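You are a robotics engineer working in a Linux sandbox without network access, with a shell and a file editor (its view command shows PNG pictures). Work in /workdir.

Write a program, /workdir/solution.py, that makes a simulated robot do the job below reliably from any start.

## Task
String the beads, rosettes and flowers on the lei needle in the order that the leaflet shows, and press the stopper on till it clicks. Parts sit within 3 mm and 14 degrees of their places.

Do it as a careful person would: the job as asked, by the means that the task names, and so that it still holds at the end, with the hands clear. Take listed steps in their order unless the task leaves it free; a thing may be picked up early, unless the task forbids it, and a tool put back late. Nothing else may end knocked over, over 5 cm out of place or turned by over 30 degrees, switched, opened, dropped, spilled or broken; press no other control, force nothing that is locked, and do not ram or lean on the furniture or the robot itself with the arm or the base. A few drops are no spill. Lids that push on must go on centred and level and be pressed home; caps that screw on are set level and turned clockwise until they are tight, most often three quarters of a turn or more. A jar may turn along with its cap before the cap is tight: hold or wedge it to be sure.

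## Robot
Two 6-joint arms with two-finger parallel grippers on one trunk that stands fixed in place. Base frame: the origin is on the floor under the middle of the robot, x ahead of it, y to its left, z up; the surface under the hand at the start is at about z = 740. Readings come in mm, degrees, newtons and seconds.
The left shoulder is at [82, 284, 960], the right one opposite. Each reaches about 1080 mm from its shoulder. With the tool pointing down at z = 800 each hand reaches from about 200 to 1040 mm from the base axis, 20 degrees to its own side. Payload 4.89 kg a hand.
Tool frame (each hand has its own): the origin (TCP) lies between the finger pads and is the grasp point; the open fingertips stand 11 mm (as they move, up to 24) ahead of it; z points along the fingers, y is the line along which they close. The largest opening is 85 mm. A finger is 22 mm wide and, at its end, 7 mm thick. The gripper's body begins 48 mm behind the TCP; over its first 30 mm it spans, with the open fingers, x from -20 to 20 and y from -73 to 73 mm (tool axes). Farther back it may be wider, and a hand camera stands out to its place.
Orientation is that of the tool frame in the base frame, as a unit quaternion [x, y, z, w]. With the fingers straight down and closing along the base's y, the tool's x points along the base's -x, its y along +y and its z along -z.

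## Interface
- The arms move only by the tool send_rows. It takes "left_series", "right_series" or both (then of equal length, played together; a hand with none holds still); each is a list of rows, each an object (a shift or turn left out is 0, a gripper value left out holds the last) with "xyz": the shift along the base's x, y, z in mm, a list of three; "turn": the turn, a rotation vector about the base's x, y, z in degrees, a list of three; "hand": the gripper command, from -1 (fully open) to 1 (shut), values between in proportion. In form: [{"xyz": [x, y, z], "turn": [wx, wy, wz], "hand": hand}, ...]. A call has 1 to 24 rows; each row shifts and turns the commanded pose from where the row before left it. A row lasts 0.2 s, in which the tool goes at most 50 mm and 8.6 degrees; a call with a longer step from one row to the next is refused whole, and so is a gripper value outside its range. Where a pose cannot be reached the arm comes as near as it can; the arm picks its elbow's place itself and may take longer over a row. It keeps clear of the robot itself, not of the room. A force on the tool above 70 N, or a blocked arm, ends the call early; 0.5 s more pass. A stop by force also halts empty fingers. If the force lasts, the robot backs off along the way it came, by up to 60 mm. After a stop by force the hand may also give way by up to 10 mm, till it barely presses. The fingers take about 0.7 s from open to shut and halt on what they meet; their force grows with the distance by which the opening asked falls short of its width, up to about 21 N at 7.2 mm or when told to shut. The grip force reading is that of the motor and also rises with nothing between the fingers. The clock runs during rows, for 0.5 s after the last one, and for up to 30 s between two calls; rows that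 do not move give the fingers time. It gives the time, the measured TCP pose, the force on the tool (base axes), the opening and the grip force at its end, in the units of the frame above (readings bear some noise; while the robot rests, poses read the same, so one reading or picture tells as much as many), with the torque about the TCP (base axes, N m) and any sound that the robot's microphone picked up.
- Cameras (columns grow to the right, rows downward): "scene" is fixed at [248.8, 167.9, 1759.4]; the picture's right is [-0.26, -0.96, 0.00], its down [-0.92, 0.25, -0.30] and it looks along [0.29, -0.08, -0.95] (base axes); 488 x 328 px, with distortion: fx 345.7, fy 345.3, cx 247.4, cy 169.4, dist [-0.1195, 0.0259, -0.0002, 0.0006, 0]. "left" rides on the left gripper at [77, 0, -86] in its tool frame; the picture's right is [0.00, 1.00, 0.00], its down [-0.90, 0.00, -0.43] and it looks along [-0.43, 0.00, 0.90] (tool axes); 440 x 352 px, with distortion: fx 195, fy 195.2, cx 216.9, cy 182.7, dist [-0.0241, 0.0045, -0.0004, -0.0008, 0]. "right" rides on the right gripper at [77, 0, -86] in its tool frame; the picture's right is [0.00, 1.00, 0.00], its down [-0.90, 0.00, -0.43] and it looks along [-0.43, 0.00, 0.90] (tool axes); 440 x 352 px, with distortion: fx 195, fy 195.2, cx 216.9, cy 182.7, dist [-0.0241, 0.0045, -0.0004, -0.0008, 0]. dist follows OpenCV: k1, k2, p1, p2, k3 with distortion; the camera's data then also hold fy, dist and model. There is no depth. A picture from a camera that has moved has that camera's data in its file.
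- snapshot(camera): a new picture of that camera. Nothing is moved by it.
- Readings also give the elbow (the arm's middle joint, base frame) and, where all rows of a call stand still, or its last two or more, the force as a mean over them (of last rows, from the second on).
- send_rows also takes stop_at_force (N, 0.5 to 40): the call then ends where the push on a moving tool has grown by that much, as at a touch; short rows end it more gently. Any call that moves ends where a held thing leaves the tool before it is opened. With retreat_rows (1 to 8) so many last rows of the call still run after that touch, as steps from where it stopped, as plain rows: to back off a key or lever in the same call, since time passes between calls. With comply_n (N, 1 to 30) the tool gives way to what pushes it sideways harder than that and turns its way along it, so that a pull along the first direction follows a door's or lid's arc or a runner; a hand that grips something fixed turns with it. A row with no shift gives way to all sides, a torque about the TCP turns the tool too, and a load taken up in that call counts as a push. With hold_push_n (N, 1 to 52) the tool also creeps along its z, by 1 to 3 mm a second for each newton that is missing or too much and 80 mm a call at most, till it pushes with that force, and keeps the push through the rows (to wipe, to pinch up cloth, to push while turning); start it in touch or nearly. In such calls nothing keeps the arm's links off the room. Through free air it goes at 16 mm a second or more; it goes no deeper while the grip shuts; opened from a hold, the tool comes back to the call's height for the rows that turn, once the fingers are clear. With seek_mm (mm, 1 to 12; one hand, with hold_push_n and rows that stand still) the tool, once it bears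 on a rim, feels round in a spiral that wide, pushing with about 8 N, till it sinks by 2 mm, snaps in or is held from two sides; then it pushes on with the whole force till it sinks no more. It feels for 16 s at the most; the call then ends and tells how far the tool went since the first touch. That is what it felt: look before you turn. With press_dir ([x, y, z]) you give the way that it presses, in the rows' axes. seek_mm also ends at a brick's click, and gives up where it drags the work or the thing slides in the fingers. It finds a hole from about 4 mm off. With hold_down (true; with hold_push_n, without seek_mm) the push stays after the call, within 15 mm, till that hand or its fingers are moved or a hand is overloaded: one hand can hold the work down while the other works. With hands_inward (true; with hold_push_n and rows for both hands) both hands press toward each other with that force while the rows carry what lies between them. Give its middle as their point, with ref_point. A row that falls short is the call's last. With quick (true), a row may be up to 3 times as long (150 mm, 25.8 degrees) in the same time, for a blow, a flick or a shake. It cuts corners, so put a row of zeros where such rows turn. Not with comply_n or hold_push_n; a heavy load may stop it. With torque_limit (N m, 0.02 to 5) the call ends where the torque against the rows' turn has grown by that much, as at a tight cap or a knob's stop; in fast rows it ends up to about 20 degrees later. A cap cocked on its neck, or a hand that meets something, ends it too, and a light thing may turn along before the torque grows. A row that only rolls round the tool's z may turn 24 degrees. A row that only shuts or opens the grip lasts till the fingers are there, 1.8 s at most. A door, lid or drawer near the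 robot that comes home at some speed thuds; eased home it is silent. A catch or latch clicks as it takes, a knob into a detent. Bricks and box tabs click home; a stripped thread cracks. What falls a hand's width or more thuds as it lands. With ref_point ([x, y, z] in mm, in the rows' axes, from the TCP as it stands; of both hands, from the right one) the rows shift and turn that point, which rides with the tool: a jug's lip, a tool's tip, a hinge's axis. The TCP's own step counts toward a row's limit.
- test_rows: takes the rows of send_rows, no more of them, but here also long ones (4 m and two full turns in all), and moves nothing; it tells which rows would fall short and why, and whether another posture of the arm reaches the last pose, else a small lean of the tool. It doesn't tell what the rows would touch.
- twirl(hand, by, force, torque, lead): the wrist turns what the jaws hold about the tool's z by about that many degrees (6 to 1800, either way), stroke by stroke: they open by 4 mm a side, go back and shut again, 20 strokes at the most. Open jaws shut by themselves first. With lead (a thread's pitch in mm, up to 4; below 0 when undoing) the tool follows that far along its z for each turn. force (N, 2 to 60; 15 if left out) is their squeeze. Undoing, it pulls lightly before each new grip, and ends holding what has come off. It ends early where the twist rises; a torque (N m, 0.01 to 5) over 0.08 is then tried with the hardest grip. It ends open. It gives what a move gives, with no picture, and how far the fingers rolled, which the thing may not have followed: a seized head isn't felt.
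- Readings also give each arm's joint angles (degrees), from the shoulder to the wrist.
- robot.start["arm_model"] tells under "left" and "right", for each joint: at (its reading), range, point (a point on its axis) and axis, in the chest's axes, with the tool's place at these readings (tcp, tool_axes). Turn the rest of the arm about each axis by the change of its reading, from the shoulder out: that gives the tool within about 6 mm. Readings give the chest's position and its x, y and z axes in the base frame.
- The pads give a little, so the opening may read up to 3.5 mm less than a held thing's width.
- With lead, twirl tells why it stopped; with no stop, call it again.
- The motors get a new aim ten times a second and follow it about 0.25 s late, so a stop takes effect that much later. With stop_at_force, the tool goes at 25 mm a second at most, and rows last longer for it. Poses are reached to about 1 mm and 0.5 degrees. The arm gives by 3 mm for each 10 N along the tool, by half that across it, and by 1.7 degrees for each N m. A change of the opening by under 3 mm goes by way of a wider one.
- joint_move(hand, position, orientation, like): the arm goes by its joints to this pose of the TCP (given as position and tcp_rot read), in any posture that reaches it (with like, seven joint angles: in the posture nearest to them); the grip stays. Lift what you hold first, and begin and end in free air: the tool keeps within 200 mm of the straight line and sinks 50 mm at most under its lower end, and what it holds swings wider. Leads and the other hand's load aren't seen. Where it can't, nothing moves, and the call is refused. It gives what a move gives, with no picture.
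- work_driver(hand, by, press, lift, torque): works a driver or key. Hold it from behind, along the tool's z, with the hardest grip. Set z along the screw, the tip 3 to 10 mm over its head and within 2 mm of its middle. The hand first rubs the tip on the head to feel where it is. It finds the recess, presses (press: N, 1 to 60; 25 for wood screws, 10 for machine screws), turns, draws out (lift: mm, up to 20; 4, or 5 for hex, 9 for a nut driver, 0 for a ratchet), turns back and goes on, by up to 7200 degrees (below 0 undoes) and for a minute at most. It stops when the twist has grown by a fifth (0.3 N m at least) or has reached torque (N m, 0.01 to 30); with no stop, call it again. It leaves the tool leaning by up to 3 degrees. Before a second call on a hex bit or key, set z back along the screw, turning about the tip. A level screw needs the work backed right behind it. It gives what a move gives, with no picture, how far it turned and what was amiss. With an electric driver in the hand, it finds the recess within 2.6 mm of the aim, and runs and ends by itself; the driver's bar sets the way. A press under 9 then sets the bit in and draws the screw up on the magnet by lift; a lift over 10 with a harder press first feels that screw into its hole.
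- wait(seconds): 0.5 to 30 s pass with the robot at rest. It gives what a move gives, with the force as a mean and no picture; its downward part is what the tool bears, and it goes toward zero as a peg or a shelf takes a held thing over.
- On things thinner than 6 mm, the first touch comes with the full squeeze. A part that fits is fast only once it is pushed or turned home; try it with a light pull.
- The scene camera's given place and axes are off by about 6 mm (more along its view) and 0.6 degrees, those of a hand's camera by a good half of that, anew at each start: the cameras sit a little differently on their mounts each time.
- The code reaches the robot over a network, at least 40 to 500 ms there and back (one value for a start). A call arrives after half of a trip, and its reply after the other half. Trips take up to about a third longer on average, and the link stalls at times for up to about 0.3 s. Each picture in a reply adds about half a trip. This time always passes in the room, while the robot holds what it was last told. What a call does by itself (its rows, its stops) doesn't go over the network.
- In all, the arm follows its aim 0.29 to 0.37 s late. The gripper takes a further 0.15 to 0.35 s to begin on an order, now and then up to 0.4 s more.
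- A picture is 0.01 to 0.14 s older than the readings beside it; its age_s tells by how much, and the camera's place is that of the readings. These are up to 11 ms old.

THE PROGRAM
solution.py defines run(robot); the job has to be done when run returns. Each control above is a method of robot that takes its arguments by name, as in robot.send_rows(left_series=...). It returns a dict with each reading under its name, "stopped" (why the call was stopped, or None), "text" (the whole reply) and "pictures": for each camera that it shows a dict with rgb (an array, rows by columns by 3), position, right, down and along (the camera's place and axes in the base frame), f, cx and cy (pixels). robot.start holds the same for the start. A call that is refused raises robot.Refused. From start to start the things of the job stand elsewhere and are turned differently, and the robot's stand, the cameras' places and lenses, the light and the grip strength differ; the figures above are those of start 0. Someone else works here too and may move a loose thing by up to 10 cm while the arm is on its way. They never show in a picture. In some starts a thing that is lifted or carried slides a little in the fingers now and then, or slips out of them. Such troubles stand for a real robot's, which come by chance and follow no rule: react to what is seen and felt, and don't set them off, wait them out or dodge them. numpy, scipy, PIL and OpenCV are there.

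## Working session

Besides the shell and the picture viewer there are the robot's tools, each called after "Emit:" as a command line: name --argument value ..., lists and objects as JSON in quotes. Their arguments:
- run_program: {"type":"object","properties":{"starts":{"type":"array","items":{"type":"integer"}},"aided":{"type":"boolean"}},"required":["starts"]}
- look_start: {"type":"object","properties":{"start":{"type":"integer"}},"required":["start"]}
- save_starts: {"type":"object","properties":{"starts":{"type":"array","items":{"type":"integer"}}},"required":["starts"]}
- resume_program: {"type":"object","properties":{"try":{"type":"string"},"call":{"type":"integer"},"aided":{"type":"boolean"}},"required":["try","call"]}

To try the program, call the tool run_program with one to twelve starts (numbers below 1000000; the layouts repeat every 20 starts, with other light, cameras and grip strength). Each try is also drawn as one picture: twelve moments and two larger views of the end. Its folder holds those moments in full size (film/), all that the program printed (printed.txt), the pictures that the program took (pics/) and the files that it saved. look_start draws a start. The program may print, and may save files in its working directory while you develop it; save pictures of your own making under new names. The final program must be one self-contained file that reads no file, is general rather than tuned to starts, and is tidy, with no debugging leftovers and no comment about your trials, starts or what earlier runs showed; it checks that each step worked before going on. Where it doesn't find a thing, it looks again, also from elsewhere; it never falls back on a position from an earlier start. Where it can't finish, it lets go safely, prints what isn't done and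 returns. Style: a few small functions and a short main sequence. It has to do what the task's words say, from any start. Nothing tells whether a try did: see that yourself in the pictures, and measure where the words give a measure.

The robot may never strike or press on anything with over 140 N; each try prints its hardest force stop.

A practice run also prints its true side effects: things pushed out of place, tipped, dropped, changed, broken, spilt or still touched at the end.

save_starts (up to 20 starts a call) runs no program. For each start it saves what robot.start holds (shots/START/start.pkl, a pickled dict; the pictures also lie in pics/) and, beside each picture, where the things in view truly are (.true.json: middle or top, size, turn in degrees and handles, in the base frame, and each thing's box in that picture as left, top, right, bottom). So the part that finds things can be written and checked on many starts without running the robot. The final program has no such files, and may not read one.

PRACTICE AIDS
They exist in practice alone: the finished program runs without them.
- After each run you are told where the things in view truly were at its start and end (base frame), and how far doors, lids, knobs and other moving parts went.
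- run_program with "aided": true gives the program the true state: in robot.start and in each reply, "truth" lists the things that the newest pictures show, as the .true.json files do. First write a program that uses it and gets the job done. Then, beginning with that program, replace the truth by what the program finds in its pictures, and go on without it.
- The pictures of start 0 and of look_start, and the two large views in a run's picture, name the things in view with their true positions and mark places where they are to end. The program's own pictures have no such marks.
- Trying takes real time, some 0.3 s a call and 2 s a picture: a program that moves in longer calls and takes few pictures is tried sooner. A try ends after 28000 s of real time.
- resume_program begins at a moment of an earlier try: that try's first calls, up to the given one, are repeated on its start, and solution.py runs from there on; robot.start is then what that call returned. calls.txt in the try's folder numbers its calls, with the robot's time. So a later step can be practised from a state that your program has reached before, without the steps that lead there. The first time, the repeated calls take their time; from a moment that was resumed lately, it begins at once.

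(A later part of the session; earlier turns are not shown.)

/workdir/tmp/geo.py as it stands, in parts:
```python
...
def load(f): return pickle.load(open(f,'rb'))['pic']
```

View /workdir/tmp/o.png

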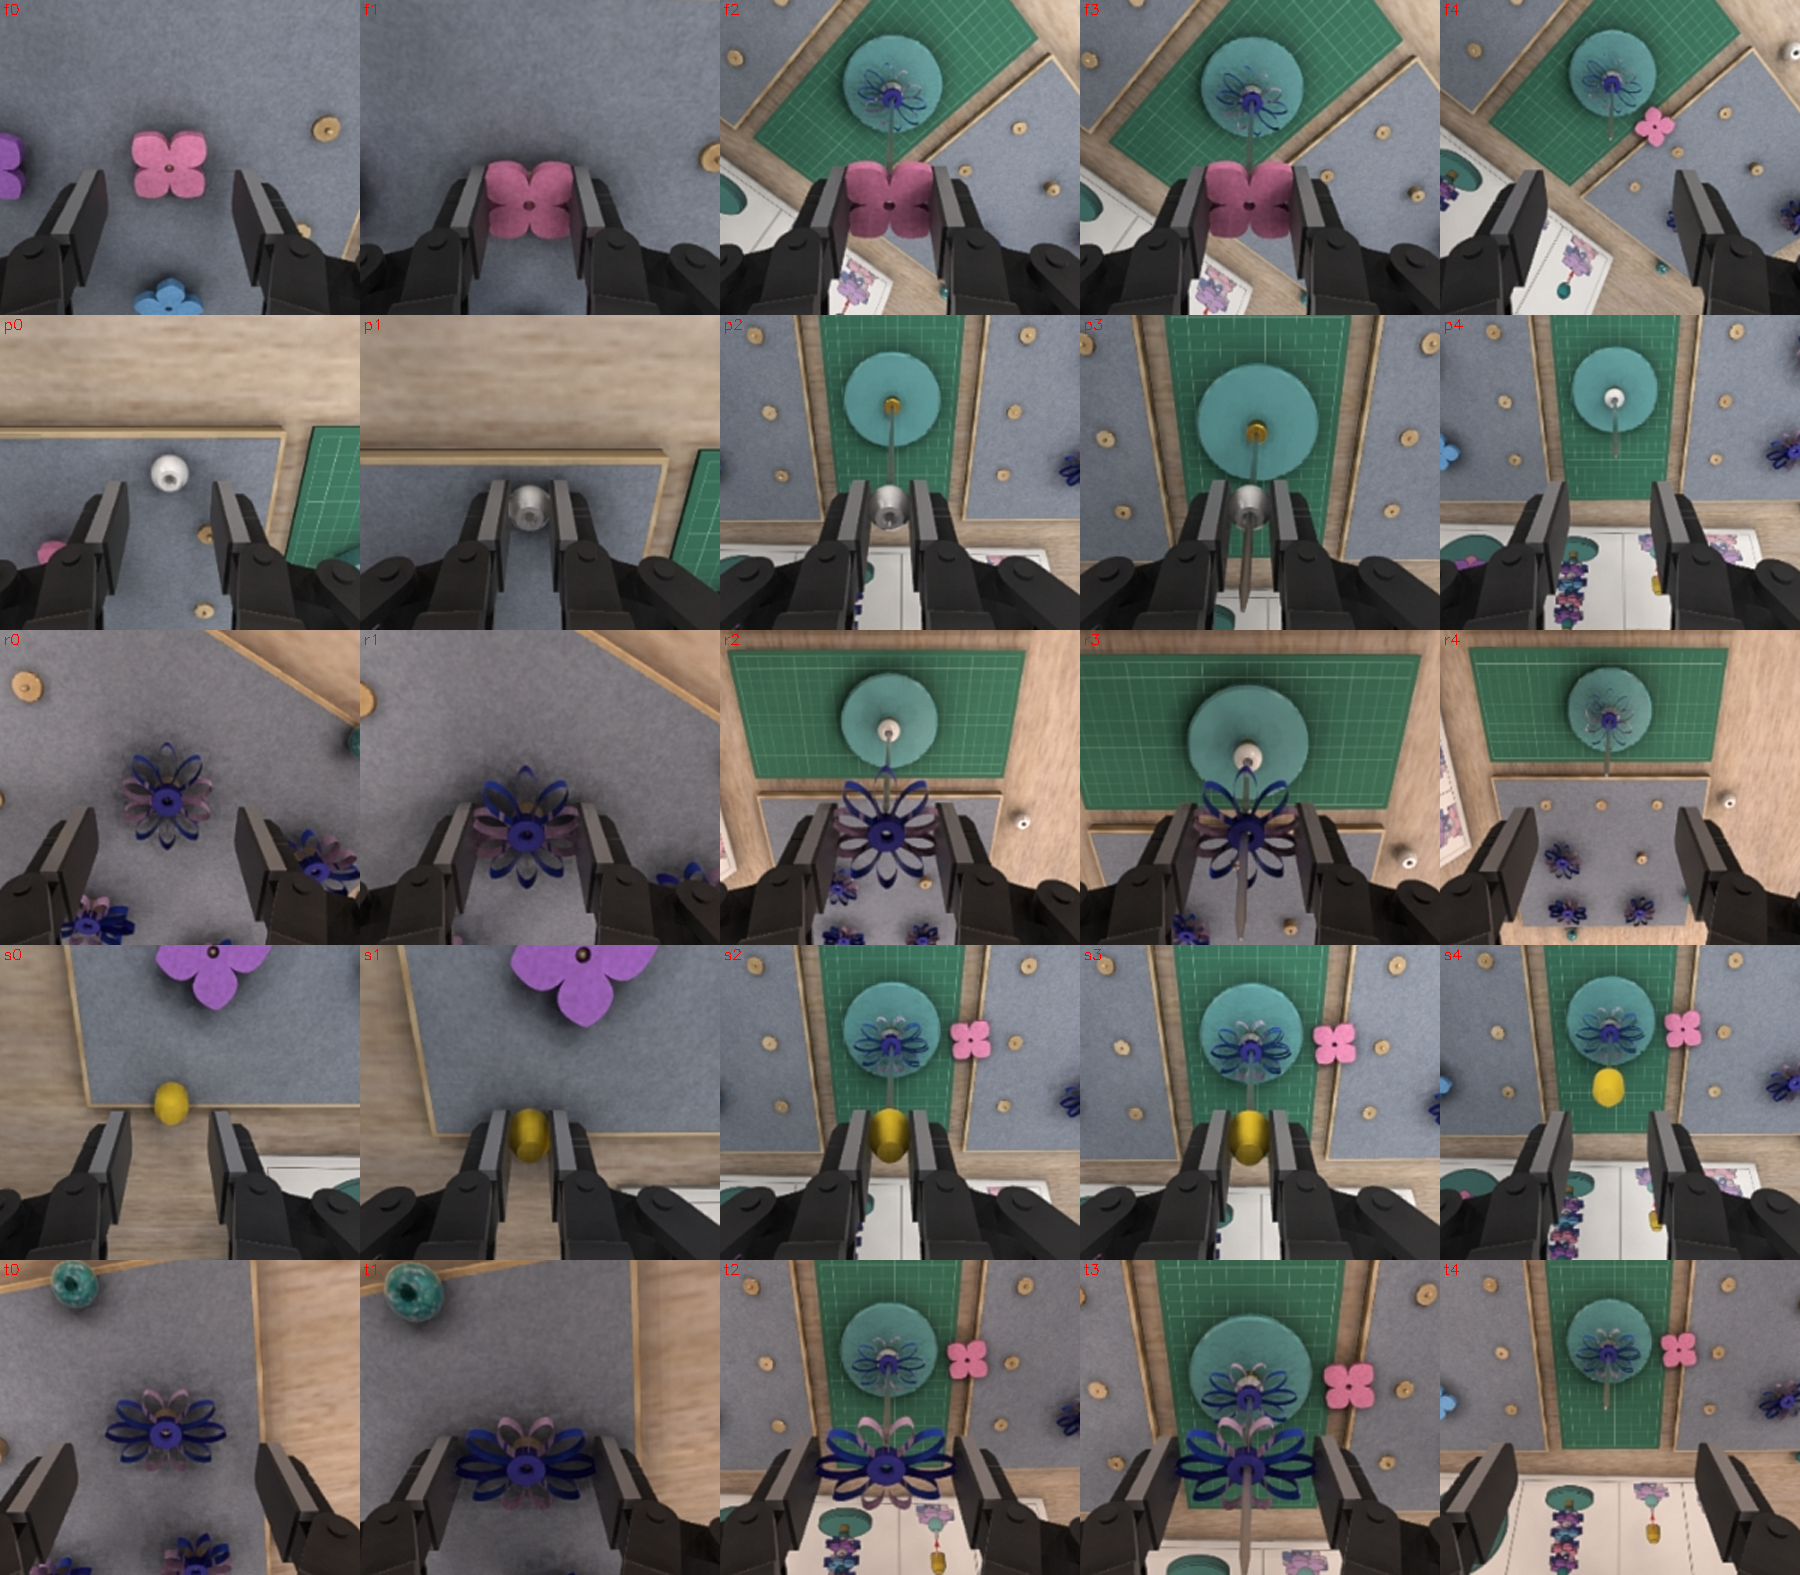

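```bash
cd /workdir
cat > solution.py <<'E'
import numpy as np, cv2, pickle, time
from scipy.spatial.transform import Rotation as Rot
DOWN=Rot.from_quat([0,1,0,0])
def ori(yaw=0,pitch=0,roll=0):
    return Rot.from_euler('ZYX',[yaw,-pitch,roll],degrees=True)*DOWN
LOG=open('log.txt','w')
class Arm:
    last=None
    def __init__(s,robot,name):
        s.r=robot; s.n=name; Arm.last=robot.start; s.cp=s.p; s.cR=s.R
    @property
    def p(s): return np.array(Arm.last[s.n+'_position'],float)
    @property
    def R(s): return Rot.from_quat(Arm.last[s.n+'_tcp_rot'])
    def plan(s,p,R=None,step=45,n=None):
        R=s.cR if R is None else R
        d=np.array(p,float)-s.cp; w=np.degrees((R*s.cR.inv()).as_rotvec())
        n=n or int(max(1,np.ceil(np.linalg.norm(d)/step),np.ceil(np.linalg.norm(w)/8.4)))
        s.cp=np.array(p,float); s.cR=R
        return [{'xyz':(d/n).tolist(),'turn':(w/n).tolist()}]*n
    def err(s,t):
        print(s.n,t,Arm.last['clock'],np.round(s.p-s.cp,1),np.round(np.degrees((s.R*s.cR.inv()).as_rotvec()),1),Arm.last[s.n+'_joint angles'],file=LOG,flush=True)
def both(robot,L,A,l,a,t,**k):
    n=max(len(l),len(a)); l=l+[{}]*(n-len(l)); a=a+[{}]*(n-len(a))
    for i in range(0,n,24): Arm.last=robot.send_rows(left_series=l[i:i+24],right_series=a[i:i+24],**k)
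    if Arm.last['stopped']: print(Arm.last['stopped'])
    L.err(t); A.err(t)
def run(robot):
    L=Arm(robot,'left'); A=Arm(robot,'right')
    x0=[t['centre'][0] for t in robot.start['truth'] if t['name']=='lei flower']; y0=[t['centre'][1] for t in robot.start['truth'] if t['name']=='lei flower']
    S=np.array([np.mean(x0)-10,np.mean(y0)+227.5,0]); k=0
    def shot():
        nonlocal k
        for a in (L,A):
            r=robot.snapshot(camera=a.n)
            pickle.dump({'pic':r['pictures'][a.n],'state':{k:v for k,v in Arm.last.items() if k!='pictures'},'snap':{k:v for k,v in r.items() if k!='pictures'}},open(f'{a.n}{k}.pkl','wb'))
        k+=1
    for (x,y,z,yaw,pitch) in [(-60,200,930,0,-10),(60,220,930,0,0),(-30,250,880,0,20),(0,230,860,50,-20),(-30,290,880,80,10),(-20,170,850,-60,0),(0,170,950,-20,-25)]:
        both(robot,L,A,L.plan(S+[x,y,z],ori(-yaw,pitch))+[{}],A.plan(S+[x,-y,z],ori(yaw,pitch))+[{}],'view'); shot()
    rng=np.random.default_rng(0)
    def two(p,t,R=None,step=45,n=None,z=0,**k):
        both(robot,L,A,L.plan(S+p,R,step,n)+[{}]*z,A.plan(S+np.array(p)*[1,-1,1],R,step,n)+[{}]*z,t,**k)
    two([0,170,900],'fast',ori(0))
    two([0,170,900],'zero')
    two([0,170,880],'slow',n=4)
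    two([0,170,875],'guard',n=5,stop_at_force=5)
    two([0,170,830],'guard',n=12,stop_at_force=5)
    two([0,300,950],'fast',z=2)
    two([0,170,950],'fast',z=2)
    two([0,170,910],'down',n=4)
    two([0,170,900],'down',n=4)
    two([0,170,895],'down',n=5)
    two([0,171,890],'down y+1',n=5)
    two([1,171,885],'down x+1',n=5)
    two([1,171,884],'down',n=1)
    two([0,170,883],'down xy-1',n=1)
    two([0,170,882],'down',n=1)
    two([0,170,882],'zero',z=4)
    two([0,170,840],'down',n=6)
E
```

```text
(no output)
```

Emit:
run_program --starts '[0,3,7,14]' --aided true

```text
start 0: the program ran to its end; ended at 47 s after 38 calls; force stops 0; side effects: none; picture: runs/007_start0/film.png
truly, at the start (base frame, mm): glass bead middle [755.0, 250.0, 747.0], turned -38.0 degrees; ribbon rosette middle [670.0, 199.0, 762.0], turned -73.0 degrees; lei flower middle [570.0, -260.0, 761.0], turned -56.0 degrees; pearl bead middle [513.0, -122.0, 757.0], turned 63.0 degrees; ribbon rosette middle [670.0, 291.0, 762.0], turned -22.0 degrees; lei flower middle [670.0, -175.0, 761.0], turned -5.0 degrees; glass bead middle [500.0, 267.0, 757.0], turned -78.0 degrees; ribbon rosette middle [570.0, 199.0, 762.0], turned 29.0 degrees; lei flower middle [570.0, -175.0, 761.0], turned 46.0 degrees; pearl bead middle [470.0, 118.0, 747.0], turned -109.0 degrees; ribbon rosette middle [570.0, 291.0, 762.0], turned 80.0 degrees; lei flower middle [670.0, -260.0, 761.0], turned 97.0 degrees; glass bead middle [670.0, 359.0, 748.0], turned 173.0 degrees; needle stopper middle [737.0, -276.0, 760.0], turned -40.0 degrees; strand rosette board middle [620.0, 213.0, 751.0], turned -90.0 degrees; lei needle stand middle [610.0, 10.0, 820.0], turned -90.0 degrees
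truly, at the end (base frame, mm): glass bead middle [755.0, 250.0, 747.0], turned -38.0 degrees; ribbon rosette middle [670.0, 199.0, 762.0], turned -73.0 degrees; lei flower middle [570.0, -260.0, 761.0], turned -56.0 degrees; pearl bead middle [513.0, -122.0, 757.0], turned 63.0 degrees; ribbon rosette middle [670.0, 291.0, 762.0], turned -22.0 degrees; lei flower middle [670.0, -175.0, 761.0], turned -5.0 degrees; glass bead middle [500.0, 267.0, 757.0], turned -78.0 degrees; ribbon rosette middle [570.0, 199.0, 762.0], turned 29.0 degrees; lei flower middle [570.0, -175.0, 761.0], turned 46.0 degrees; pearl bead middle [470.0, 118.0, 747.0], turned -109.0 degrees; ribbon rosette middle [570.0, 291.0, 762.0], turned 80.0 degrees; lei flower middle [670.0, -260.0, 761.0], turned 97.0 degrees; strand rosette board middle [620.0, 213.0, 751.0], turned -90.0 degrees; strand petal board middle [620.0, -193.0, 751.0], turned -90.0 degrees; lei needle stand middle [610.0, 10.0, 820.0], turned -90.0 degrees; strand cutting mat middle [620.0, 10.0, 741.0], turned -90.0 degrees

start 3: the program ran to its end; ended at 41 s after 38 calls; force stops 0; side effects: none; picture: runs/007_start3/film.png
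truly, at the start (base frame, mm): glass bead middle [420.0, 345.0, 747.0], turned 105.0 degrees; ribbon rosette middle [620.0, 298.0, 762.0], turned -73.0 degrees; lei flower middle [520.0, -161.0, 761.0], turned -56.0 degrees; pearl bead middle [610.0, -246.0, 747.0], turned 65.0 degrees; ribbon rosette middle [620.0, 390.0, 762.0], turned -22.0 degrees; lei flower middle [620.0, -76.0, 761.0], turned -5.0 degrees; glass bead middle [483.0, 114.0, 750.0], turned -92.0 degrees; ribbon rosette middle [520.0, 299.0, 762.0], turned 29.0 degrees; lei flower middle [520.0, -76.0, 761.0], turned 46.0 degrees; pearl bead middle [417.0, -151.0, 748.0], turned -79.0 degrees; ribbon rosette middle [520.0, 391.0, 762.0], turned 80.0 degrees; lei flower middle [620.0, -161.0, 761.0], turned 97.0 degrees; glass bead middle [451.0, 168.0, 750.0], turned -33.0 degrees; needle stopper middle [422.0, 206.0, 750.0], turned 13.0 degrees; strand petal board middle [570.0, -93.0, 751.0], turned -90.0 degrees; strand rosette board middle [570.0, 313.0, 751.0], turned -90.0 degrees
truly, at the end (base frame, mm): glass bead middle [420.0, 345.0, 747.0], turned 105.0 degrees; ribbon rosette middle [620.0, 298.0, 762.0], turned -73.0 degrees; lei flower middle [520.0, -161.0, 761.0], turned -56.0 degrees; pearl bead middle [610.0, -246.0, 747.0], turned 65.0 degrees; ribbon rosette middle [620.0, 390.0, 762.0], turned -22.0 degrees; lei flower middle [620.0, -76.0, 761.0], turned -5.0 degrees; glass bead middle [483.0, 114.0, 750.0], turned -92.0 degrees; ribbon rosette middle [520.0, 299.0, 762.0], turned 29.0 degrees; lei flower middle [520.0, -76.0, 761.0], turned 46.0 degrees; pearl bead middle [417.0, -151.0, 748.0], turned -79.0 degrees; ribbon rosette middle [520.0, 391.0, 762.0],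 turned 80.0 degrees; lei flower middle [620.0, -161.0, 761.0], turned 97.0 degrees; glass bead middle [451.0, 168.0, 750.0], turned -33.0 degrees; needle stopper middle [422.0, 206.0, 750.0], turned 13.0 degrees; strand petal board middle [570.0, -93.0, 751.0], turned -90.0 degrees; strand rosette board middle [570.0, 313.0, 751.0], turned -90.0 degrees

start 7: the program ran to its end; ended at 44 s after 38 calls; force stops 0; side effects: none; picture: runs/007_start7/film.png
truly, at the start (base frame, mm): glass bead middle [869.0, 181.0, 757.0], turned -172.0 degrees; ribbon rosette middle [820.0, 248.0, 762.0], turned -73.0 degrees; lei flower middle [720.0, -211.0, 761.0], turned -56.0 degrees; pearl bead middle [903.0, -101.0, 749.0], turned -176.0 degrees; ribbon rosette middle [820.0, 340.0, 762.0], turned -22.0 degrees; lei flower middle [820.0, -126.0, 761.0], turned -5.0 degrees; glass bead middle [636.0, 373.0, 747.0], turned 118.0 degrees; ribbon rosette middle [720.0, 248.0, 762.0], turned 29.0 degrees; lei flower middle [720.0, -126.0, 761.0], turned 46.0 degrees; pearl bead middle [853.0, 5.0, 750.0], turned -8.0 degrees; ribbon rosette middle [720.0, 340.0, 762.0], turned 80.0 degrees; lei flower middle [820.0, -211.0, 761.0], turned 97.0 degrees; glass bead middle [878.0, 106.0, 750.0], turned -175.0 degrees; needle stopper middle [635.0, 25.0, 750.0], turned -154.0 degrees; strand petal board middle [770.0, -143.0, 751.0], turned -90.0 degrees; strand rosette board middle [770.0, 263.0, 751.0], turned -90.0 degrees
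truly, at the end (base frame, mm): glass bead middle [869.0, 181.0, 757.0], turned -172.0 degrees; ribbon rosette middle [820.0, 248.0, 762.0], turned -73.0 degrees; lei flower middle [720.0, -211.0, 761.0], turned -56.0 degrees; pearl bead middle [903.0, -101.0, 749.0], turned -176.0 degrees; ribbon rosette middle [820.0, 340.0, 762.0], turned -22.0 degrees; lei flower middle [820.0, -126.0, 761.0], turned -5.0 degrees; glass bead middle [636.0, 373.0, 747.0], turned 118.0 degrees; ribbon rosette middle [720.0, 248.0, 762.0], turned 29.0 degrees; lei flower middle [720.0, -126.0, 761.0], turned 46.0 degrees; pearl bead middle [853.0, 5.0, 750.0], turned -8.0 degrees; ribbon rosette middle [720.0, 340.0, 762.0], turned 80.0 degrees; lei flower middle [820.0, -211.0, 761.0], turned 97.0 degrees; glass bead middle [878.0, 106.0, 750.0], turned -175.0 degrees; needle stopper middle [635.0, 25.0, 750.0], turned -154.0 degrees; strand petal board middle [770.0, -143.0, 751.0], turned -90.0 degrees; strand rosette board middle [770.0, 263.0, 751.0], turned -90.0 degrees

start 14: the program ran to its end; ended at 48 s after 38 calls; force stops 0; side effects: none; picture: runs/007_start14/film.png
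truly, at the start (base frame, mm): glass bead middle [734.0, 125.0, 757.0], turned 96.0 degrees; ribbon rosette middle [670.0, 149.0, 762.0], turned -73.0 degrees; lei flower middle [570.0, -310.0, 761.0], turned -56.0 degrees; pearl bead middle [737.0, -236.0, 757.0], turned -70.0 degrees; ribbon rosette middle [670.0, 241.0, 762.0], turned -22.0 degrees; lei flower middle [670.0, -225.0, 761.0], turned -5.0 degrees; glass bead middle [485.0, 76.0, 747.0], turned -74.0 degrees; ribbon rosette middle [570.0, 149.0, 762.0], turned 29.0 degrees; lei flower middle [570.0, -225.0, 761.0], turned 46.0 degrees; pearl bead middle [480.0, -243.0, 747.0], turned 5.0 degrees; ribbon rosette middle [570.0, 241.0, 762.0], turned 80.0 degrees; lei flower middle [670.0, -310.0, 761.0], turned 97.0 degrees; glass bead middle [459.0, -87.0, 747.0], turned -178.0 degrees; needle stopper middle [627.0, -392.0, 748.0], turned 8.0 degrees; strand rosette board middle [620.0, 163.0, 751.0], turned -90.0 degrees; lei needle stand middle [610.0, -40.0, 820.0], turned -90.0 degrees
truly, at the end (base frame, mm): glass bead middle [734.0, 125.0, 757.0], turned 96.0 degrees; ribbon rosette middle [670.0, 149.0, 762.0], turned -73.0 degrees; lei flower middle [570.0, -310.0, 761.0], turned -56.0 degrees; pearl bead middle [737.0, -236.0, 757.0], turned -70.0 degrees; ribbon rosette middle [670.0, 241.0, 762.0], turned -22.0 degrees; lei flower middle [670.0, -225.0, 761.0], turned -5.0 degrees; glass bead middle [485.0, 76.0, 747.0], turned -74.0 degrees; ribbon rosette middle [570.0, 149.0, 762.0], turned 29.0 degrees; lei flower middle [570.0, -225.0, 761.0], turned 46.0 degrees; pearl bead middle [480.0, -243.0, 747.0], turned 5.0 degrees; ribbon rosette middle [570.0, 241.0, 762.0], turned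 80.0 degrees; lei flower middle [670.0, -310.0, 761.0], turned 97.0 degrees; glass bead middle [459.0, -87.0, 747.0], turned -178.0 degrees; needle stopper middle [627.0, -392.0, 748.0], turned 8.0 degrees; strand petal board middle [620.0, -243.0, 751.0], turned -90.0 degrees; strand rosette board middle [620.0, 163.0, 751.0], turned -90.0 degrees
```

```bash
cd /workdir; ls -ld --time-style=full-iso runs/*/ | tail -4; for D in $(ls -d runs/*|tail -4|head -2); do echo $D; paste <(grep left $D/log.txt | cut -d[ -f1-3) <(grep right $D/log.txt| cut -d[ -f2-3) | tr -s ' '; done
```

```text
drwxr-xr-x 4 agent agent 4096 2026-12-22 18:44:53.304137903 +0000 runs/007_start0/
drwxr-xr-x 4 agent agent 4096 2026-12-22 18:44:51.868137968 +0000 runs/007_start14/
drwxr-xr-x 4 agent agent 4096 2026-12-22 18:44:47.024138185 +0000 runs/007_start3/
drwxr-xr-x 4 agent agent 4096 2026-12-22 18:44:49.644138068 +0000 runs/007_start7/
runs/007_start0
left view 1.9 [ 0.4 0. -0.8] [0.1 0.1 0.1] 	-1.5 0.3 1.3] [ 0.1 -0. -0. ] 
left view 3.9 [ 0.3 1.3 -0.7] [0. 0.2 0. ] 	 1.7 -1.6 1.9] [ 0. -0.1 0.1] 
left view 5.9 [-0.4 -3.4 -1.3] [ 0. -0. 0.] 	-0.6 -3.9 0.6] [-0. 0.1 0.2] 
left view 9.1 [ 0.5 0. -0.8] [-0. 0.1 -0.2] 	-0.1 -1.2 -0.7] [-0.1 0. 0. ] 
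left view 11.6 [-1.5 -1.6 -1.7] [-0.2 -0.3 0. ] 	 1.1 -2.1 0.6] [ 0.1 0.1 -0. ] 
left view 16.4 [ 0.2 -1.3 -2.2] [0.1 0.1 0. ] 	1.4 0.6 0.4] [-0.3 0. -0. ] 
left view 19.0 [ 0. -0.7 0.2] [-0.1 -0.3 -0. ] 	 0.4 0. -0.8] [-0.1 -0. 0.1] 
left fast 20.9 [ 2.2 0.9 -0.5] [0.2 0. 0.1] 	-0.5 0.7 -1.3] [-0.2 0.1 0. ] 
left zero 21.9 [ 2.2 0.9 -0.7] [ 0.2 -0.1 0.1] 	-0.1 0.7 -1.4] [-0.3 -0.1 0. ] 
left slow 23.4 [ 1.9 -0.1 -0.9] [ 0.2 -0.1 0.1] 	 0.3 0.9 -1.9] [-0.3 -0.1 0. ] 
left guard 25.2 [ 0.9 0.2 -0.6] [ 0.2 -0.1 0.1] 	 0.6 -0.2 -0.6] [-0.3 -0.1 0. ] 
left guard 28.3 [ 0.9 0. -2.7] [ 0.2 -0.1 0.1] 	 0. 0.1 -2.6] [-0.3 -0.1 0. ] 
left fast 30.3 [-1.5 -0.8 -0.7] [ 0.2 -0.1 0.1] 	-0.1 1.6 0.2] [-0.3 -0.1 0. ] 
left fast 32.0 [-0.5 -0.9 1.3] [ 0.2 -0.1 0.1] 	-0.8 1.3 -1.5] [-0.3 -0.1 0. ] 
left down 33.6 [-0.2 -0.3 -0.4] [ 0.2 -0.1 0.1] 	-0.4 0. -0.8] [-0.3 -0.1 0. ] 
left down 35.2 [ 0.3 -0.1 -0.3] [ 0.2 -0.1 0.1] 	 0.1 0.7 -1.2] [-0.3 -0.1 0. ] 
left down 37.1 [ 0.2 -0.1 -1.6] [ 0.2 -0.1 0.1] 	 0. 0.5 -1.2] [-0.3 -0.1 0. ] 
left down y+1 38.9 [ 0.3 -1.2 -1.8] [ 0.2 -0.1 0.1] 	 0.8 0.1 -1.5] [-0.3 -0.1 0. ] 
left down x+1 40.6 [ 0. -0.3 -1.3] [ 0.2 -0.1 0.1] 	 0.9 0.1 -2.3] [-0.3 -0.1 0. ] 
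left down 41.6 [-0.1 -0.5 -1.3] [ 0.2 -0.1 0.1] 	 0.6 0.3 -2.1] [-0.3 -0.1 0. ] 
left down xy-1 42.5 [ 0.6 -0.6 -1.5] [ 0.2 -0.1 0.1] 	 0.9 0.3 -1.1] [-0.3 -0.1 0. ] 
left down 43.5 [ 1.3 -1.6 -2.4] [ 0.2 -0.1 0.1] 	 0.9 0.3 -2. ] [-0.3 -0.1 0. ] 
left zero 45.2 [ 1.4 -1.6 -2.1] [ 0.2 -0.1 0.1] 	 0.8 0.3 -1.9] [-0.3 -0.1 0. ] 
left down 47.2 [ 0.9 -0.4 -2.7] [ 0.2 -0.1 0.1] 	-0.2 -0.3 -1.7] [-0.3 -0.1 0. ] 
runs/007_start14
left view 2.4 [ 0.8 0.2 -0.3] [-0.1 -0.1 0. ] 	-0.6 -0.9 0. ] [-0.1 -0.1 -0.1] 
left view 4.3 [ 0.1 0.6 -0.4] [-0.3 0.1 0. ] 	 0.4 -0.8 0.1] [-0.2 0.1 -0.1] 
left view 6.2 [-0.3 -0.4 -0.5] [ 0. -0. -0.1] 	-0.8 -0.2 0.2] [0. 0.1 0. ] 
left view 9.1 [ 0.7 -0.6 1.1] [-0.1 -0.1 -0.2] 	-0.2 -0.7 0.3] [ 0. -0.1 -0.3] 
left view 11.6 [ 0.8 -0.1 0.4] [-0. -0.2 0. ] 	 0. -0.2 0.4] [ 0.1 -0.4 0.1] 
left view 16.3 [ 0.5 -0.8 -0.8] [ 0.1 -0.1 0. ] 	-0.2 0.9 -0.6] [-0.3 0. -0.3] 
left view 18.8 [ 0. -0.5 -0.7] [ 0.1 -0.1 0.2] 	-0.1 0.3 -0.6] [-0.1 -0.1 -0. ] 
left fast 20.9 [ 0.4 -0.9 -0.2] [ 0. -0.1 0. ] 	-0.6 0.3 -0.4] [ 0.1 -0.3 0. ] 
left zero 21.9 [ 0.3 -0.7 -0.2] [ 0. -0.1 0. ] 	-0.4 0.3 -0.3] [ 0.1 -0.3 0. ] 
left slow 23.5 [ 0.2 -0.9 -0.5] [ 0. -0.1 0. ] 	 0. 0.6 -0.5] [ 0.1 -0.3 0. ] 
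left guard 25.3 [ 0.6 -0.9 -0.7] [ 0. -0.1 0. ] 	-0.2 0.4 -0.6] [ 0.1 -0.3 0. ] 
left guard 28.4 [ 0.6 -1.1 -0.7] [ 0. -0.1 0. ] 	 0.4 0.4 -1.2] [ 0.1 -0.3 0. ] 
left fast 30.4 [-0.4 -1.6 -0.9] [-0.1 -0.1 0. ] 	-0.8 -0.1 -0.2] [ 0.1 -0.3 0. ] 
left fast 32.2 [ 0.1 -1. -1.4] [ 0. -0.1 0. ] 	 0.5 0.4 -0.8] [ 0.1 -0.3 0. ] 
left down 33.8 [ 0.2 -1. -1.3] [ 0. -0.1 0. ] 	 0.4 0.2 -0.6] [ 0.1 -0.3 0. ] 
left down 35.4 [ 0.6 -1.1 -0.3] [ 0. -0.2 0. ] 	 0.3 -0.1 -1.2] [ 0.1 -0.3 0. ] 
left down 37.2 [ 0.4 -1.1 -1.1] [ 0. -0.1 0. ] 	 0.5 0.2 -0.9] [ 0.1 -0.3 0. ] 
left down y+1 39.0 [ 1. -0.3 -0.9] [ 0. -0.1 0. ] 	 0.2 0.5 -1.1] [ 0.1 -0.3 0. ] 
left down x+1 40.7 [-0.1 -0.5 -1.3] [ 0. -0.1 0. ] 	 0.2 0.1 -1.2] [ 0.1 -0.3 0. ] 
left down 41.7 [-0.1 -0.1 -1. ] [ 0. -0.1 0. ] 	 0.2 -0.1 -1.1] [ 0.1 -0.3 0. ] 
left down xy-1 42.7 [ 0.5 0. -1.2] [ 0. -0.1 0. ] 	 0.5 0.4 -1.3] [ 0.1 -0.3 0. ] 
left down 43.7 [ 0.1 -1. -1. ] [ 0. -0.1 0. ] 	-0.3 0.9 -1.3] [ 0.1 -0.3 0. ] 
left zero 45.5 [ 0.2 -0.8 -0.7] [ 0. -0.1 0. ] 	-0.3 0.8 -1.3] [ 0.1 -0.3 0. ] 
left down 47.5 [ 0.3 -0.8 -1. ] [ 0. -0.1 0. ] 	 0.1 0.2 -1.2] [ 0.1 -0.3 0. ] 
```

```bash
cd /workdir
mkdir -p dev; cat > dev/cal.py <<'E'
import numpy as np, cv2, pickle, time, sys
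from scipy.spatial.transform import Rotation as Rot
from scipy.optimize import least_squares
class View:
    def __init__(s,pic,mount):
        s.pic=pic; s.rgb=pic['rgb']
        s.K=np.array([[pic['f'],0,pic['cx']],[0,pic['fy'],pic['cy']],[0,0,1.]]); s.dist=np.array(pic['dist'],float)
        s.mount(mount)
    def mount(s,m):
        A=Rot.from_matrix(np.array([s.pic[k] for k in('right','down','along')]).T).as_matrix()
        s.o=np.array(s.pic['position'])+A@m[:3]; s.A=A@Rot.from_rotvec(m[3:6],degrees=True).as_matrix()
    def project(s,X):
        c=(np.asarray(X,float)-s.o)@s.A; z=np.maximum(c[...,2],1e-3); x,y=c[...,0]/z,c[...,1]/z
        k1,k2,p1,p2,k3=s.dist; r=np.minimum(x*x+y*y,4); g=1+r*(k1+r*(k2+r*k3))
        return np.stack([x*g+2*p1*x*y+p2*(r+2*x*x),y*g+p1*(r+2*y*y)+2*p2*x*y],-1)*s.K[[0,1],[0,1]]+s.K[:2,2]
    def local(s,uv):
        n=cv2.undistortPoints(np.asarray(uv,float).reshape(-1,1,2),s.K,s.dist).reshape(-1,2)
        d=np.c_[n,np.ones(len(n))]; return d/np.linalg.norm(d,axis=1,keepdims=True)
    def free(s):
        m=np.ones(s.rgb.shape[:2],np.uint8); m[:3]=m[:,:3]=m[:,-3:]=0
        cv2.fillPoly(m,[np.array([(0,255),(105,195),(165,195),(165,285),(270,285),(270,195),(330,195),(440,255),(440,352),(0,352)])],0)
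        return m
    def sample(s,img,X,interp=cv2.INTER_LINEAR):
        uv=s.project(X).astype(np.float32); return cv2.remap(img,uv[...,0],uv[...,1],interp)
def matches(views,c,z=745):
    g=np.stack(np.meshgrid(np.arange(-250,250.)+c[0],np.arange(-250,250.)+c[1],[z],indexing='ij'),-1)[:,:,0]
    maps=[]
    for v in views:
        a=v.sample(np.log(v.rgb.mean(2,dtype=np.float32)+10),g,cv2.INTER_CUBIC)
        a=cv2.GaussianBlur(a,(0,0),1)-cv2.GaussianBlur(a,(0,0),8)
        ok=cv2.erode(v.sample(v.free(),g,cv2.INTER_NEAREST),np.ones((21,21)))
        maps.append((np.uint8(128+127*np.tanh(a*5)),ok))
    out=[]
    for i,(a,oa) in enumerate(maps):
        for j,(b,ob) in enumerate(maps[:i]):
            p=cv2.goodFeaturesToTrack(a,250,.01,8,mask=oa&ob,blockSize=7)
            if p is None: continue
            q,s1,_=cv2.calcOpticalFlowPyrLK(a,b,p,None,winSize=(17,17),maxLevel=3)
            r,s2,e=cv2.calcOpticalFlowPyrLK(b,a,q,None,winSize=(17,17),maxLevel=3)
            ok=(s1&s2).ravel().astype(bool)&(np.linalg.norm(r-p,axis=2).ravel()<.3)&(np.linalg.norm(q-p,axis=2).ravel()<25)
            if ok.sum()<10: continue
            X=lambda u:np.c_[u[ok,0,1]-250+c[0],u[ok,0,0]-250+c[1],np.full(ok.sum(),z)]
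            out.append((i,j,views[i].project(X(p)),views[j].project(X(q))))
    return out
def calibrate(pics,c,intr=False,verbose=True):
    m=np.zeros(6+4*intr); views=[View(p,m) for p in pics]; K0=views[0].K.copy()
    for it in range(2):
        M=matches(views,c)
        def res(m,pts=False):
            for v in views:
                v.mount(m)
                if intr: v.K=K0+np.array([[m[6],0,m[8]],[0,m[7],m[9]],[0,0,0]])
            o=[];P=[]
            for i,j,p,q in M:
                a,b=views[i],views[j]; u,w=a.local(p)@a.A.T,b.local(q)@b.A.T; t=b.o-a.o; t=t/np.linalg.norm(t)
                n1,n2=np.cross(t,u),np.cross(t,w)
                o.append(195*np.sum(n1*w,1)/np.sqrt((n1**2+n2**2).sum(1)))
                n=np.cross(u,w); P.append(a.o+u*(np.sum(np.cross(b.o-a.o,w)*n,1)/np.sum(n*n,1))[:,None])
            return np.concatenate(P) if pts else np.concatenate(o)
        for fs in ((1,.2) if it==0 else (.15,)): m=least_squares(res,m,loss='cauchy',f_scale=fs).x
        r=res(m); P=res(m,True); z=P[np.abs(r)<.3,2]; h,e=np.histogram(z,np.arange(730,765,.5)); h=np.convolve(h,[1,2,1],'same')
        if verbose and it: print(np.round(m,2),len(r),np.round(np.median(abs(r)),3),[(e[k]+.25) for k in range(1,len(h)-1) if h[k]>h[k-1] and h[k]>=h[k+1] and h[k]>.25*h.max()])
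    return m
if __name__=='__main__':
  for s,S in ((0,(610,10)),(3,(560,110)),(7,(760,60)),(14,(610,-40))):
    for n,sg in (('left',1),('right',-1)):
        pics=[pickle.load(open(f'runs/007_start{s}/{n}{k}.pkl','rb'))['pic'] for k in range(7)]
        c=np.array(S)+[0,sg*180]; t=time.time(); print(s,n)
        calibrate(pics,c); t=time.time()-t; calibrate([pics[k] for k in (0,2,3,5)],c); calibrate([pics[k] for k in (1,4,5,6)],c);calibrate(pics,c,True)
  print(t)
E
python3 dev/cal.py | sed 's/np.float64//g'; python3 - <<'E'
import pickle,cv2,numpy as np
ims=[pickle.load(open(f'/workdir/runs/007_start7/right{k}.pkl','rb'))['pic']['rgb'][:,:,::-1] for k in range(7)]; ims.append(ims[0]*0)
cv2.imwrite('/workdir/tmp/o.png',cv2.resize(np.vstack([np.hstack(ims[:4]),np.hstack(ims[4:])]),None,fx=.8,fy=.8,interpolation=cv2.INTER_AREA))
E
```

```text
0 left
[ 3.    0.72  5.71 -0.    0.48  0.01] 757 0.096 [(739.25), (741.75), (749.25), (760.75), (762.25), (763.75)]
[2.83 0.69 5.87 0.02 0.55 0.04] 133 0.116 [(738.75), (749.25), (760.25), (761.75), (763.75)]
[ 2.87  1.68  4.48  0.12  0.52 -0.19] 177 0.126 [(740.25), (741.25), (745.75), (751.25), (752.25), (761.75), (763.75)]
[ 2.92  0.65  5.69  0.11  0.41  0.    0.18  0.07 -0.34 -0.48] 765 0.106 [(739.25), (741.75), (749.25), (762.25), (763.75)]
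0 right
[ 2.63  3.12 10.05 -0.15  0.12  0.1 ] 1263 0.11 [(740.75), (743.75), (750.75), (763.75)]
[ 2.57  2.66  9.41 -0.3   0.17  0.19] 288 0.115 [(740.75), (751.25)]
[2.78 4.49 9.69 0.07 0.08 0.11] 298 0.09 [(745.25), (751.75)]
[ 2.61  2.84  9.98 -0.03  0.08  0.1   0.16  0.21 -0.17 -0.66] 1237 0.101 [(740.75), (743.75), (750.75)]
3 left
[ 0.    1.38  2.04 -0.29  0.32 -0.16] 880 0.128 [(739.75), (742.25), (749.75)]
[0.07 1.83 1.56 0.17 0.5  0.38] 192 0.108 [(737.25), (747.25), (758.75), (760.75), (763.75)]
[-0.18  2.74  1.4  -0.08  0.35 -0.32] 195 0.104 [(740.75), (746.25), (751.25), (754.75)]
[-0.23  0.85  1.84 -0.09  0.27 -0.17  0.33  0.58 -0.42 -1.09] 896 0.111 [(739.75), (743.25), (749.75)]
3 right
[ 2.46  4.01 -5.15  0.05  0.1  -0.21] 1116 0.135 [(740.75), (742.25), (750.75), (763.75)]
[ 2.82  3.8  -4.34 -0.06  0.03 -0.15] 261 0.108 [(741.75), (751.25)]
[ 2.65  4.45 -5.9   0.06  0.05 -0.23] 230 0.113 [(741.75), (744.25), (751.25), (752.75), (754.25), (757.75), (759.75), (763.75)]
[ 2.26  4.15 -5.31  0.07  0.01 -0.2   0.23 -0.15 -0.52 -0.06] 1105 0.128 [(741.25), (750.75)]
7 left
[-2.56 -5.04  1.92 -0.18  0.    0.24] 876 0.098 [(739.25), (741.75), (749.25)]
[-2.24 -4.65  1.98 -0.16 -0.09  0.14] 171 0.101 [(739.25), (749.75), (762.75)]
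[-2.8  -3.79  1.31  0.01  0.04  0.13] 215 0.086 [(740.25), (750.75)]
[-2.64 -5.22  1.84 -0.14 -0.09  0.24  0.18  0.15 -0.49 -0.28] 865 0.096 [(739.25), (741.75), (749.25)]
7 right
[-2.03  1.55 -5.69 -0.16  0.02  0.02] 1371 0.099 [(740.75), (742.25), (750.75)]
[-1.69  1.87 -5.22 -0.14 -0.03  0.11] 373 0.092 [(740.75), (751.25)]
[-2.04  1.72 -6.09 -0.15 -0.01 -0.  ] 292 0.106 [(741.25), (744.75), (751.25), (753.25), (763.75)]
[-2.03  1.5  -5.99 -0.13 -0.03  0.02  0.2   0.25 -0.17 -0.13] 1363 0.101 [(740.75), (742.25), (750.75)]
14 left
[-1.3   1.98 -2.04 -0.06  0.07 -0.17] 876 0.117 [(739.75), (742.75), (749.75), (762.25)]
[-0.64  2.16 -2.18  0.01 -0.06 -0.23] 180 0.099 [(739.75), (750.25), (761.75), (763.75)]
[-1.3   1.31 -1.34 -0.14  0.06 -0.14] 194 0.112 [(738.25), (740.75), (743.25), (748.25), (750.25), (753.75), (759.75), (761.75), (763.25)]
[-1.67  1.91 -2.13 -0.02 -0.06 -0.16  0.21  0.13 -0.82 -0.18] 877 0.113 [(739.25), (742.75), (750.25)]
14 right
[-2.15  2.37  3.62  0.17  0.37 -0.09] 1229 0.125 [(740.75), (743.25), (750.75), (763.75)]
[-2.64  2.16  3.69  0.11  0.47 -0.16] 251 0.118 [(740.75), (750.75)]
[-1.59  3.71  2.62  0.34  0.24 -0.01] 274 0.115 [(741.75), (746.75), (751.75), (754.25)]
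[-2.24  2.21  2.77  0.22  0.22 -0.09  0.8   0.62 -0.63 -0.36] 1230 0.118 [(740.75), (743.25), (750.75), (763.75)]
2.2732439041137695
```

View /workdir/tmp/o.png

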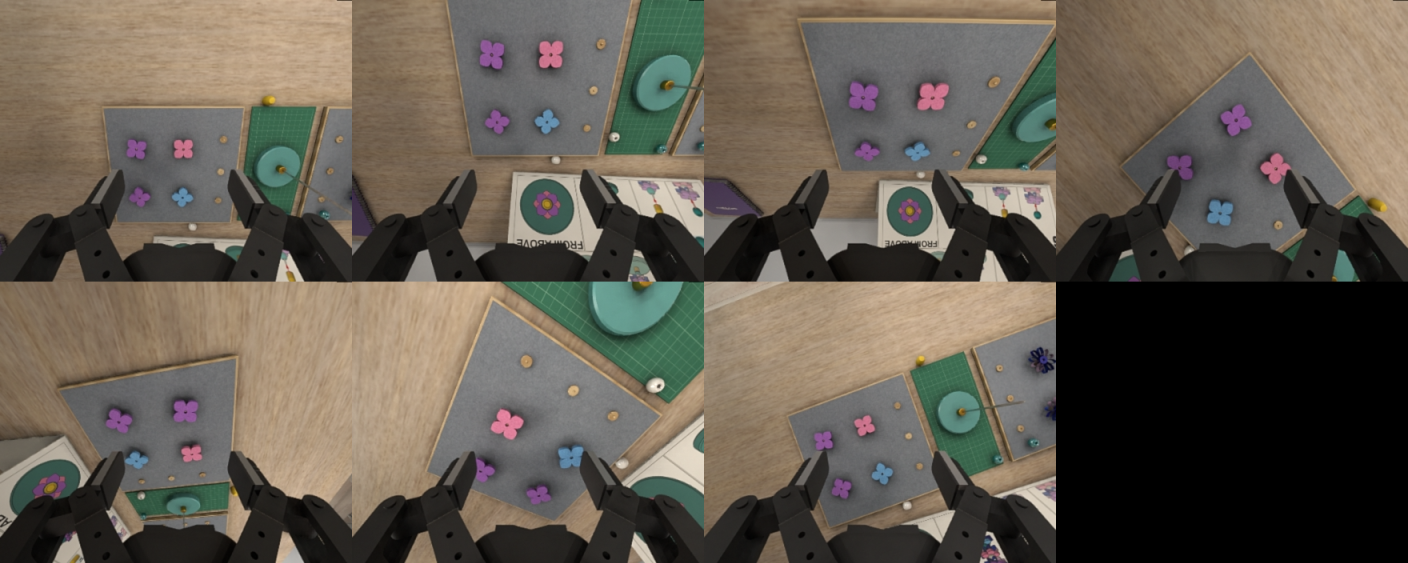

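```bash
cd /workdir; sed -i "s/pic\['cx'\]\]/pic['cx']-.5]/; s/pic\['cy'\]\]/pic['cy']-.5]/" dev/cal.py; sed -i 's/ calibrate(\[pics\[k\] for k in (0,2,3,5)\],c); calibrate(\[pics\[k\] for k in (1,4,5,6)\],c);//; s/np.arange(730,765,.5)); h=np.convolve(h,\[1,2,1\]/np.arange(730,755,.1)); h=np.convolve(h,np.hanning(21)/; s/(e\[k\]+.25)/round(e[k]+.05,1)/' dev/cal.py; python3 dev/cal.py | sed 's/np.float64//g'
```

```text
0 left
[2.86 0.6  5.88 0.12 0.39 0.01] 779 0.105 [(739.2), (742.0), (749.1)]
[ 2.88  0.64  5.84  0.11  0.4  -0.    0.06 -0.04  0.09  0.03] 763 0.104 [(739.2), (742.1), (749.2)]
0 right
[ 2.52  2.97 10.08 -0.05  0.02  0.11] 1243 0.105 [(740.8), (743.7), (750.7)]
[ 2.64  2.83  9.95 -0.03  0.08  0.1   0.18  0.22  0.36 -0.16] 1249 0.102 [(740.7), (743.8), (750.7)]
3 left
[-0.24  1.09  2.28 -0.21  0.24 -0.17] 902 0.116 [(740.1), (743.2), (749.7)]
[-0.28  0.91  1.72 -0.11  0.27 -0.17  0.43  0.63  0.05 -0.5 ] 898 0.113 [(740.0), (743.3), (749.7), (751.2)]
3 right
[ 2.19  3.96 -5.15  0.17  0.02 -0.21] 1126 0.133 [(740.9), (743.6), (751.1)]
[ 2.3   4.2  -5.21  0.1   0.02 -0.2   0.12 -0.24  0.04  0.38] 1107 0.124 [(740.9), (743.8), (751.0)]
7 left
[-2.62 -5.19  2.09 -0.07 -0.1   0.24] 854 0.097 [(739.5), (741.8), (749.2)]
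[-2.65 -5.13  1.89 -0.12 -0.11  0.24  0.16  0.09 -0.05  0.21] 865 0.099 [(739.5), (741.9), (749.1)]
7 right
[-2.15  1.37 -5.7  -0.06 -0.09  0.02] 1373 0.101 [(740.6), (742.3), (743.9), (750.7)]
[-2.03  1.49 -5.94 -0.13 -0.02  0.02  0.15  0.22  0.35  0.35] 1379 0.102 [(740.6), (742.3), (744.3), (750.7)]
14 left
[-1.48  1.76 -1.93  0.04 -0.02 -0.16] 865 0.112 [(739.5), (742.7), (750.2)]
[-1.71  1.9  -2.21 -0.04 -0.06 -0.16  0.27  0.18 -0.34  0.37] 873 0.114 [(739.5), (742.9), (750.0)]
14 right
[-2.33  2.13  3.63  0.26  0.27 -0.09] 1226 0.116 [(740.8), (743.4), (750.7)]
[-2.24  2.23  2.82  0.21  0.22 -0.09  0.75  0.59 -0.11  0.2 ] 1228 0.113 [(740.7), (743.4), (750.8)]
2.2448060512542725
```

```bash
cd /workdir
cat > tmp/leaf.py <<'E'
import sys; sys.path.insert(0,'dev')
from cal import *
m=np.array([2.52,2.97,10.08,-.05,.02,.11])
V=[View(pickle.load(open(f'runs/004_start0/a{i}.pkl','rb'))['pic'],m) for i in range(8)]
O=np.array([779,-26,746.]); U=np.array([.5,0,.866]); Y=np.array([0,-1.,0])
def rect(v,y0,y1,u0,u1,s):
    a,b=np.meshgrid(np.arange(y0,y1,1/s),np.arange(u1,u0,-1/s))
    im=v.sample(v.rgb,O+a[...,None]*Y+b[...,None]*U,cv2.INTER_CUBIC)[:,:,::-1]
    return np.uint8(255*np.clip(im/200,0,1)**.7)
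ims=[rect(V[i],y-30,y+30,185,250,7) for i,y in ((0,-81),(1,0),(2,81),(3,162))]
b=[rect(V[5],5,75,40,125,6),rect(V[7],-200,-130,10,95,6),rect(V[4],110,200,20,110,420/90)]
b=[cv2.copyMakeBorder(x,0,520-x.shape[0],0,560-x.shape[1],0) for x in b]
cv2.imwrite('tmp/o.png',np.vstack([np.hstack(ims),np.hstack(b)]))
E
python3 tmp/leaf.py
```

```text
(no output)
```

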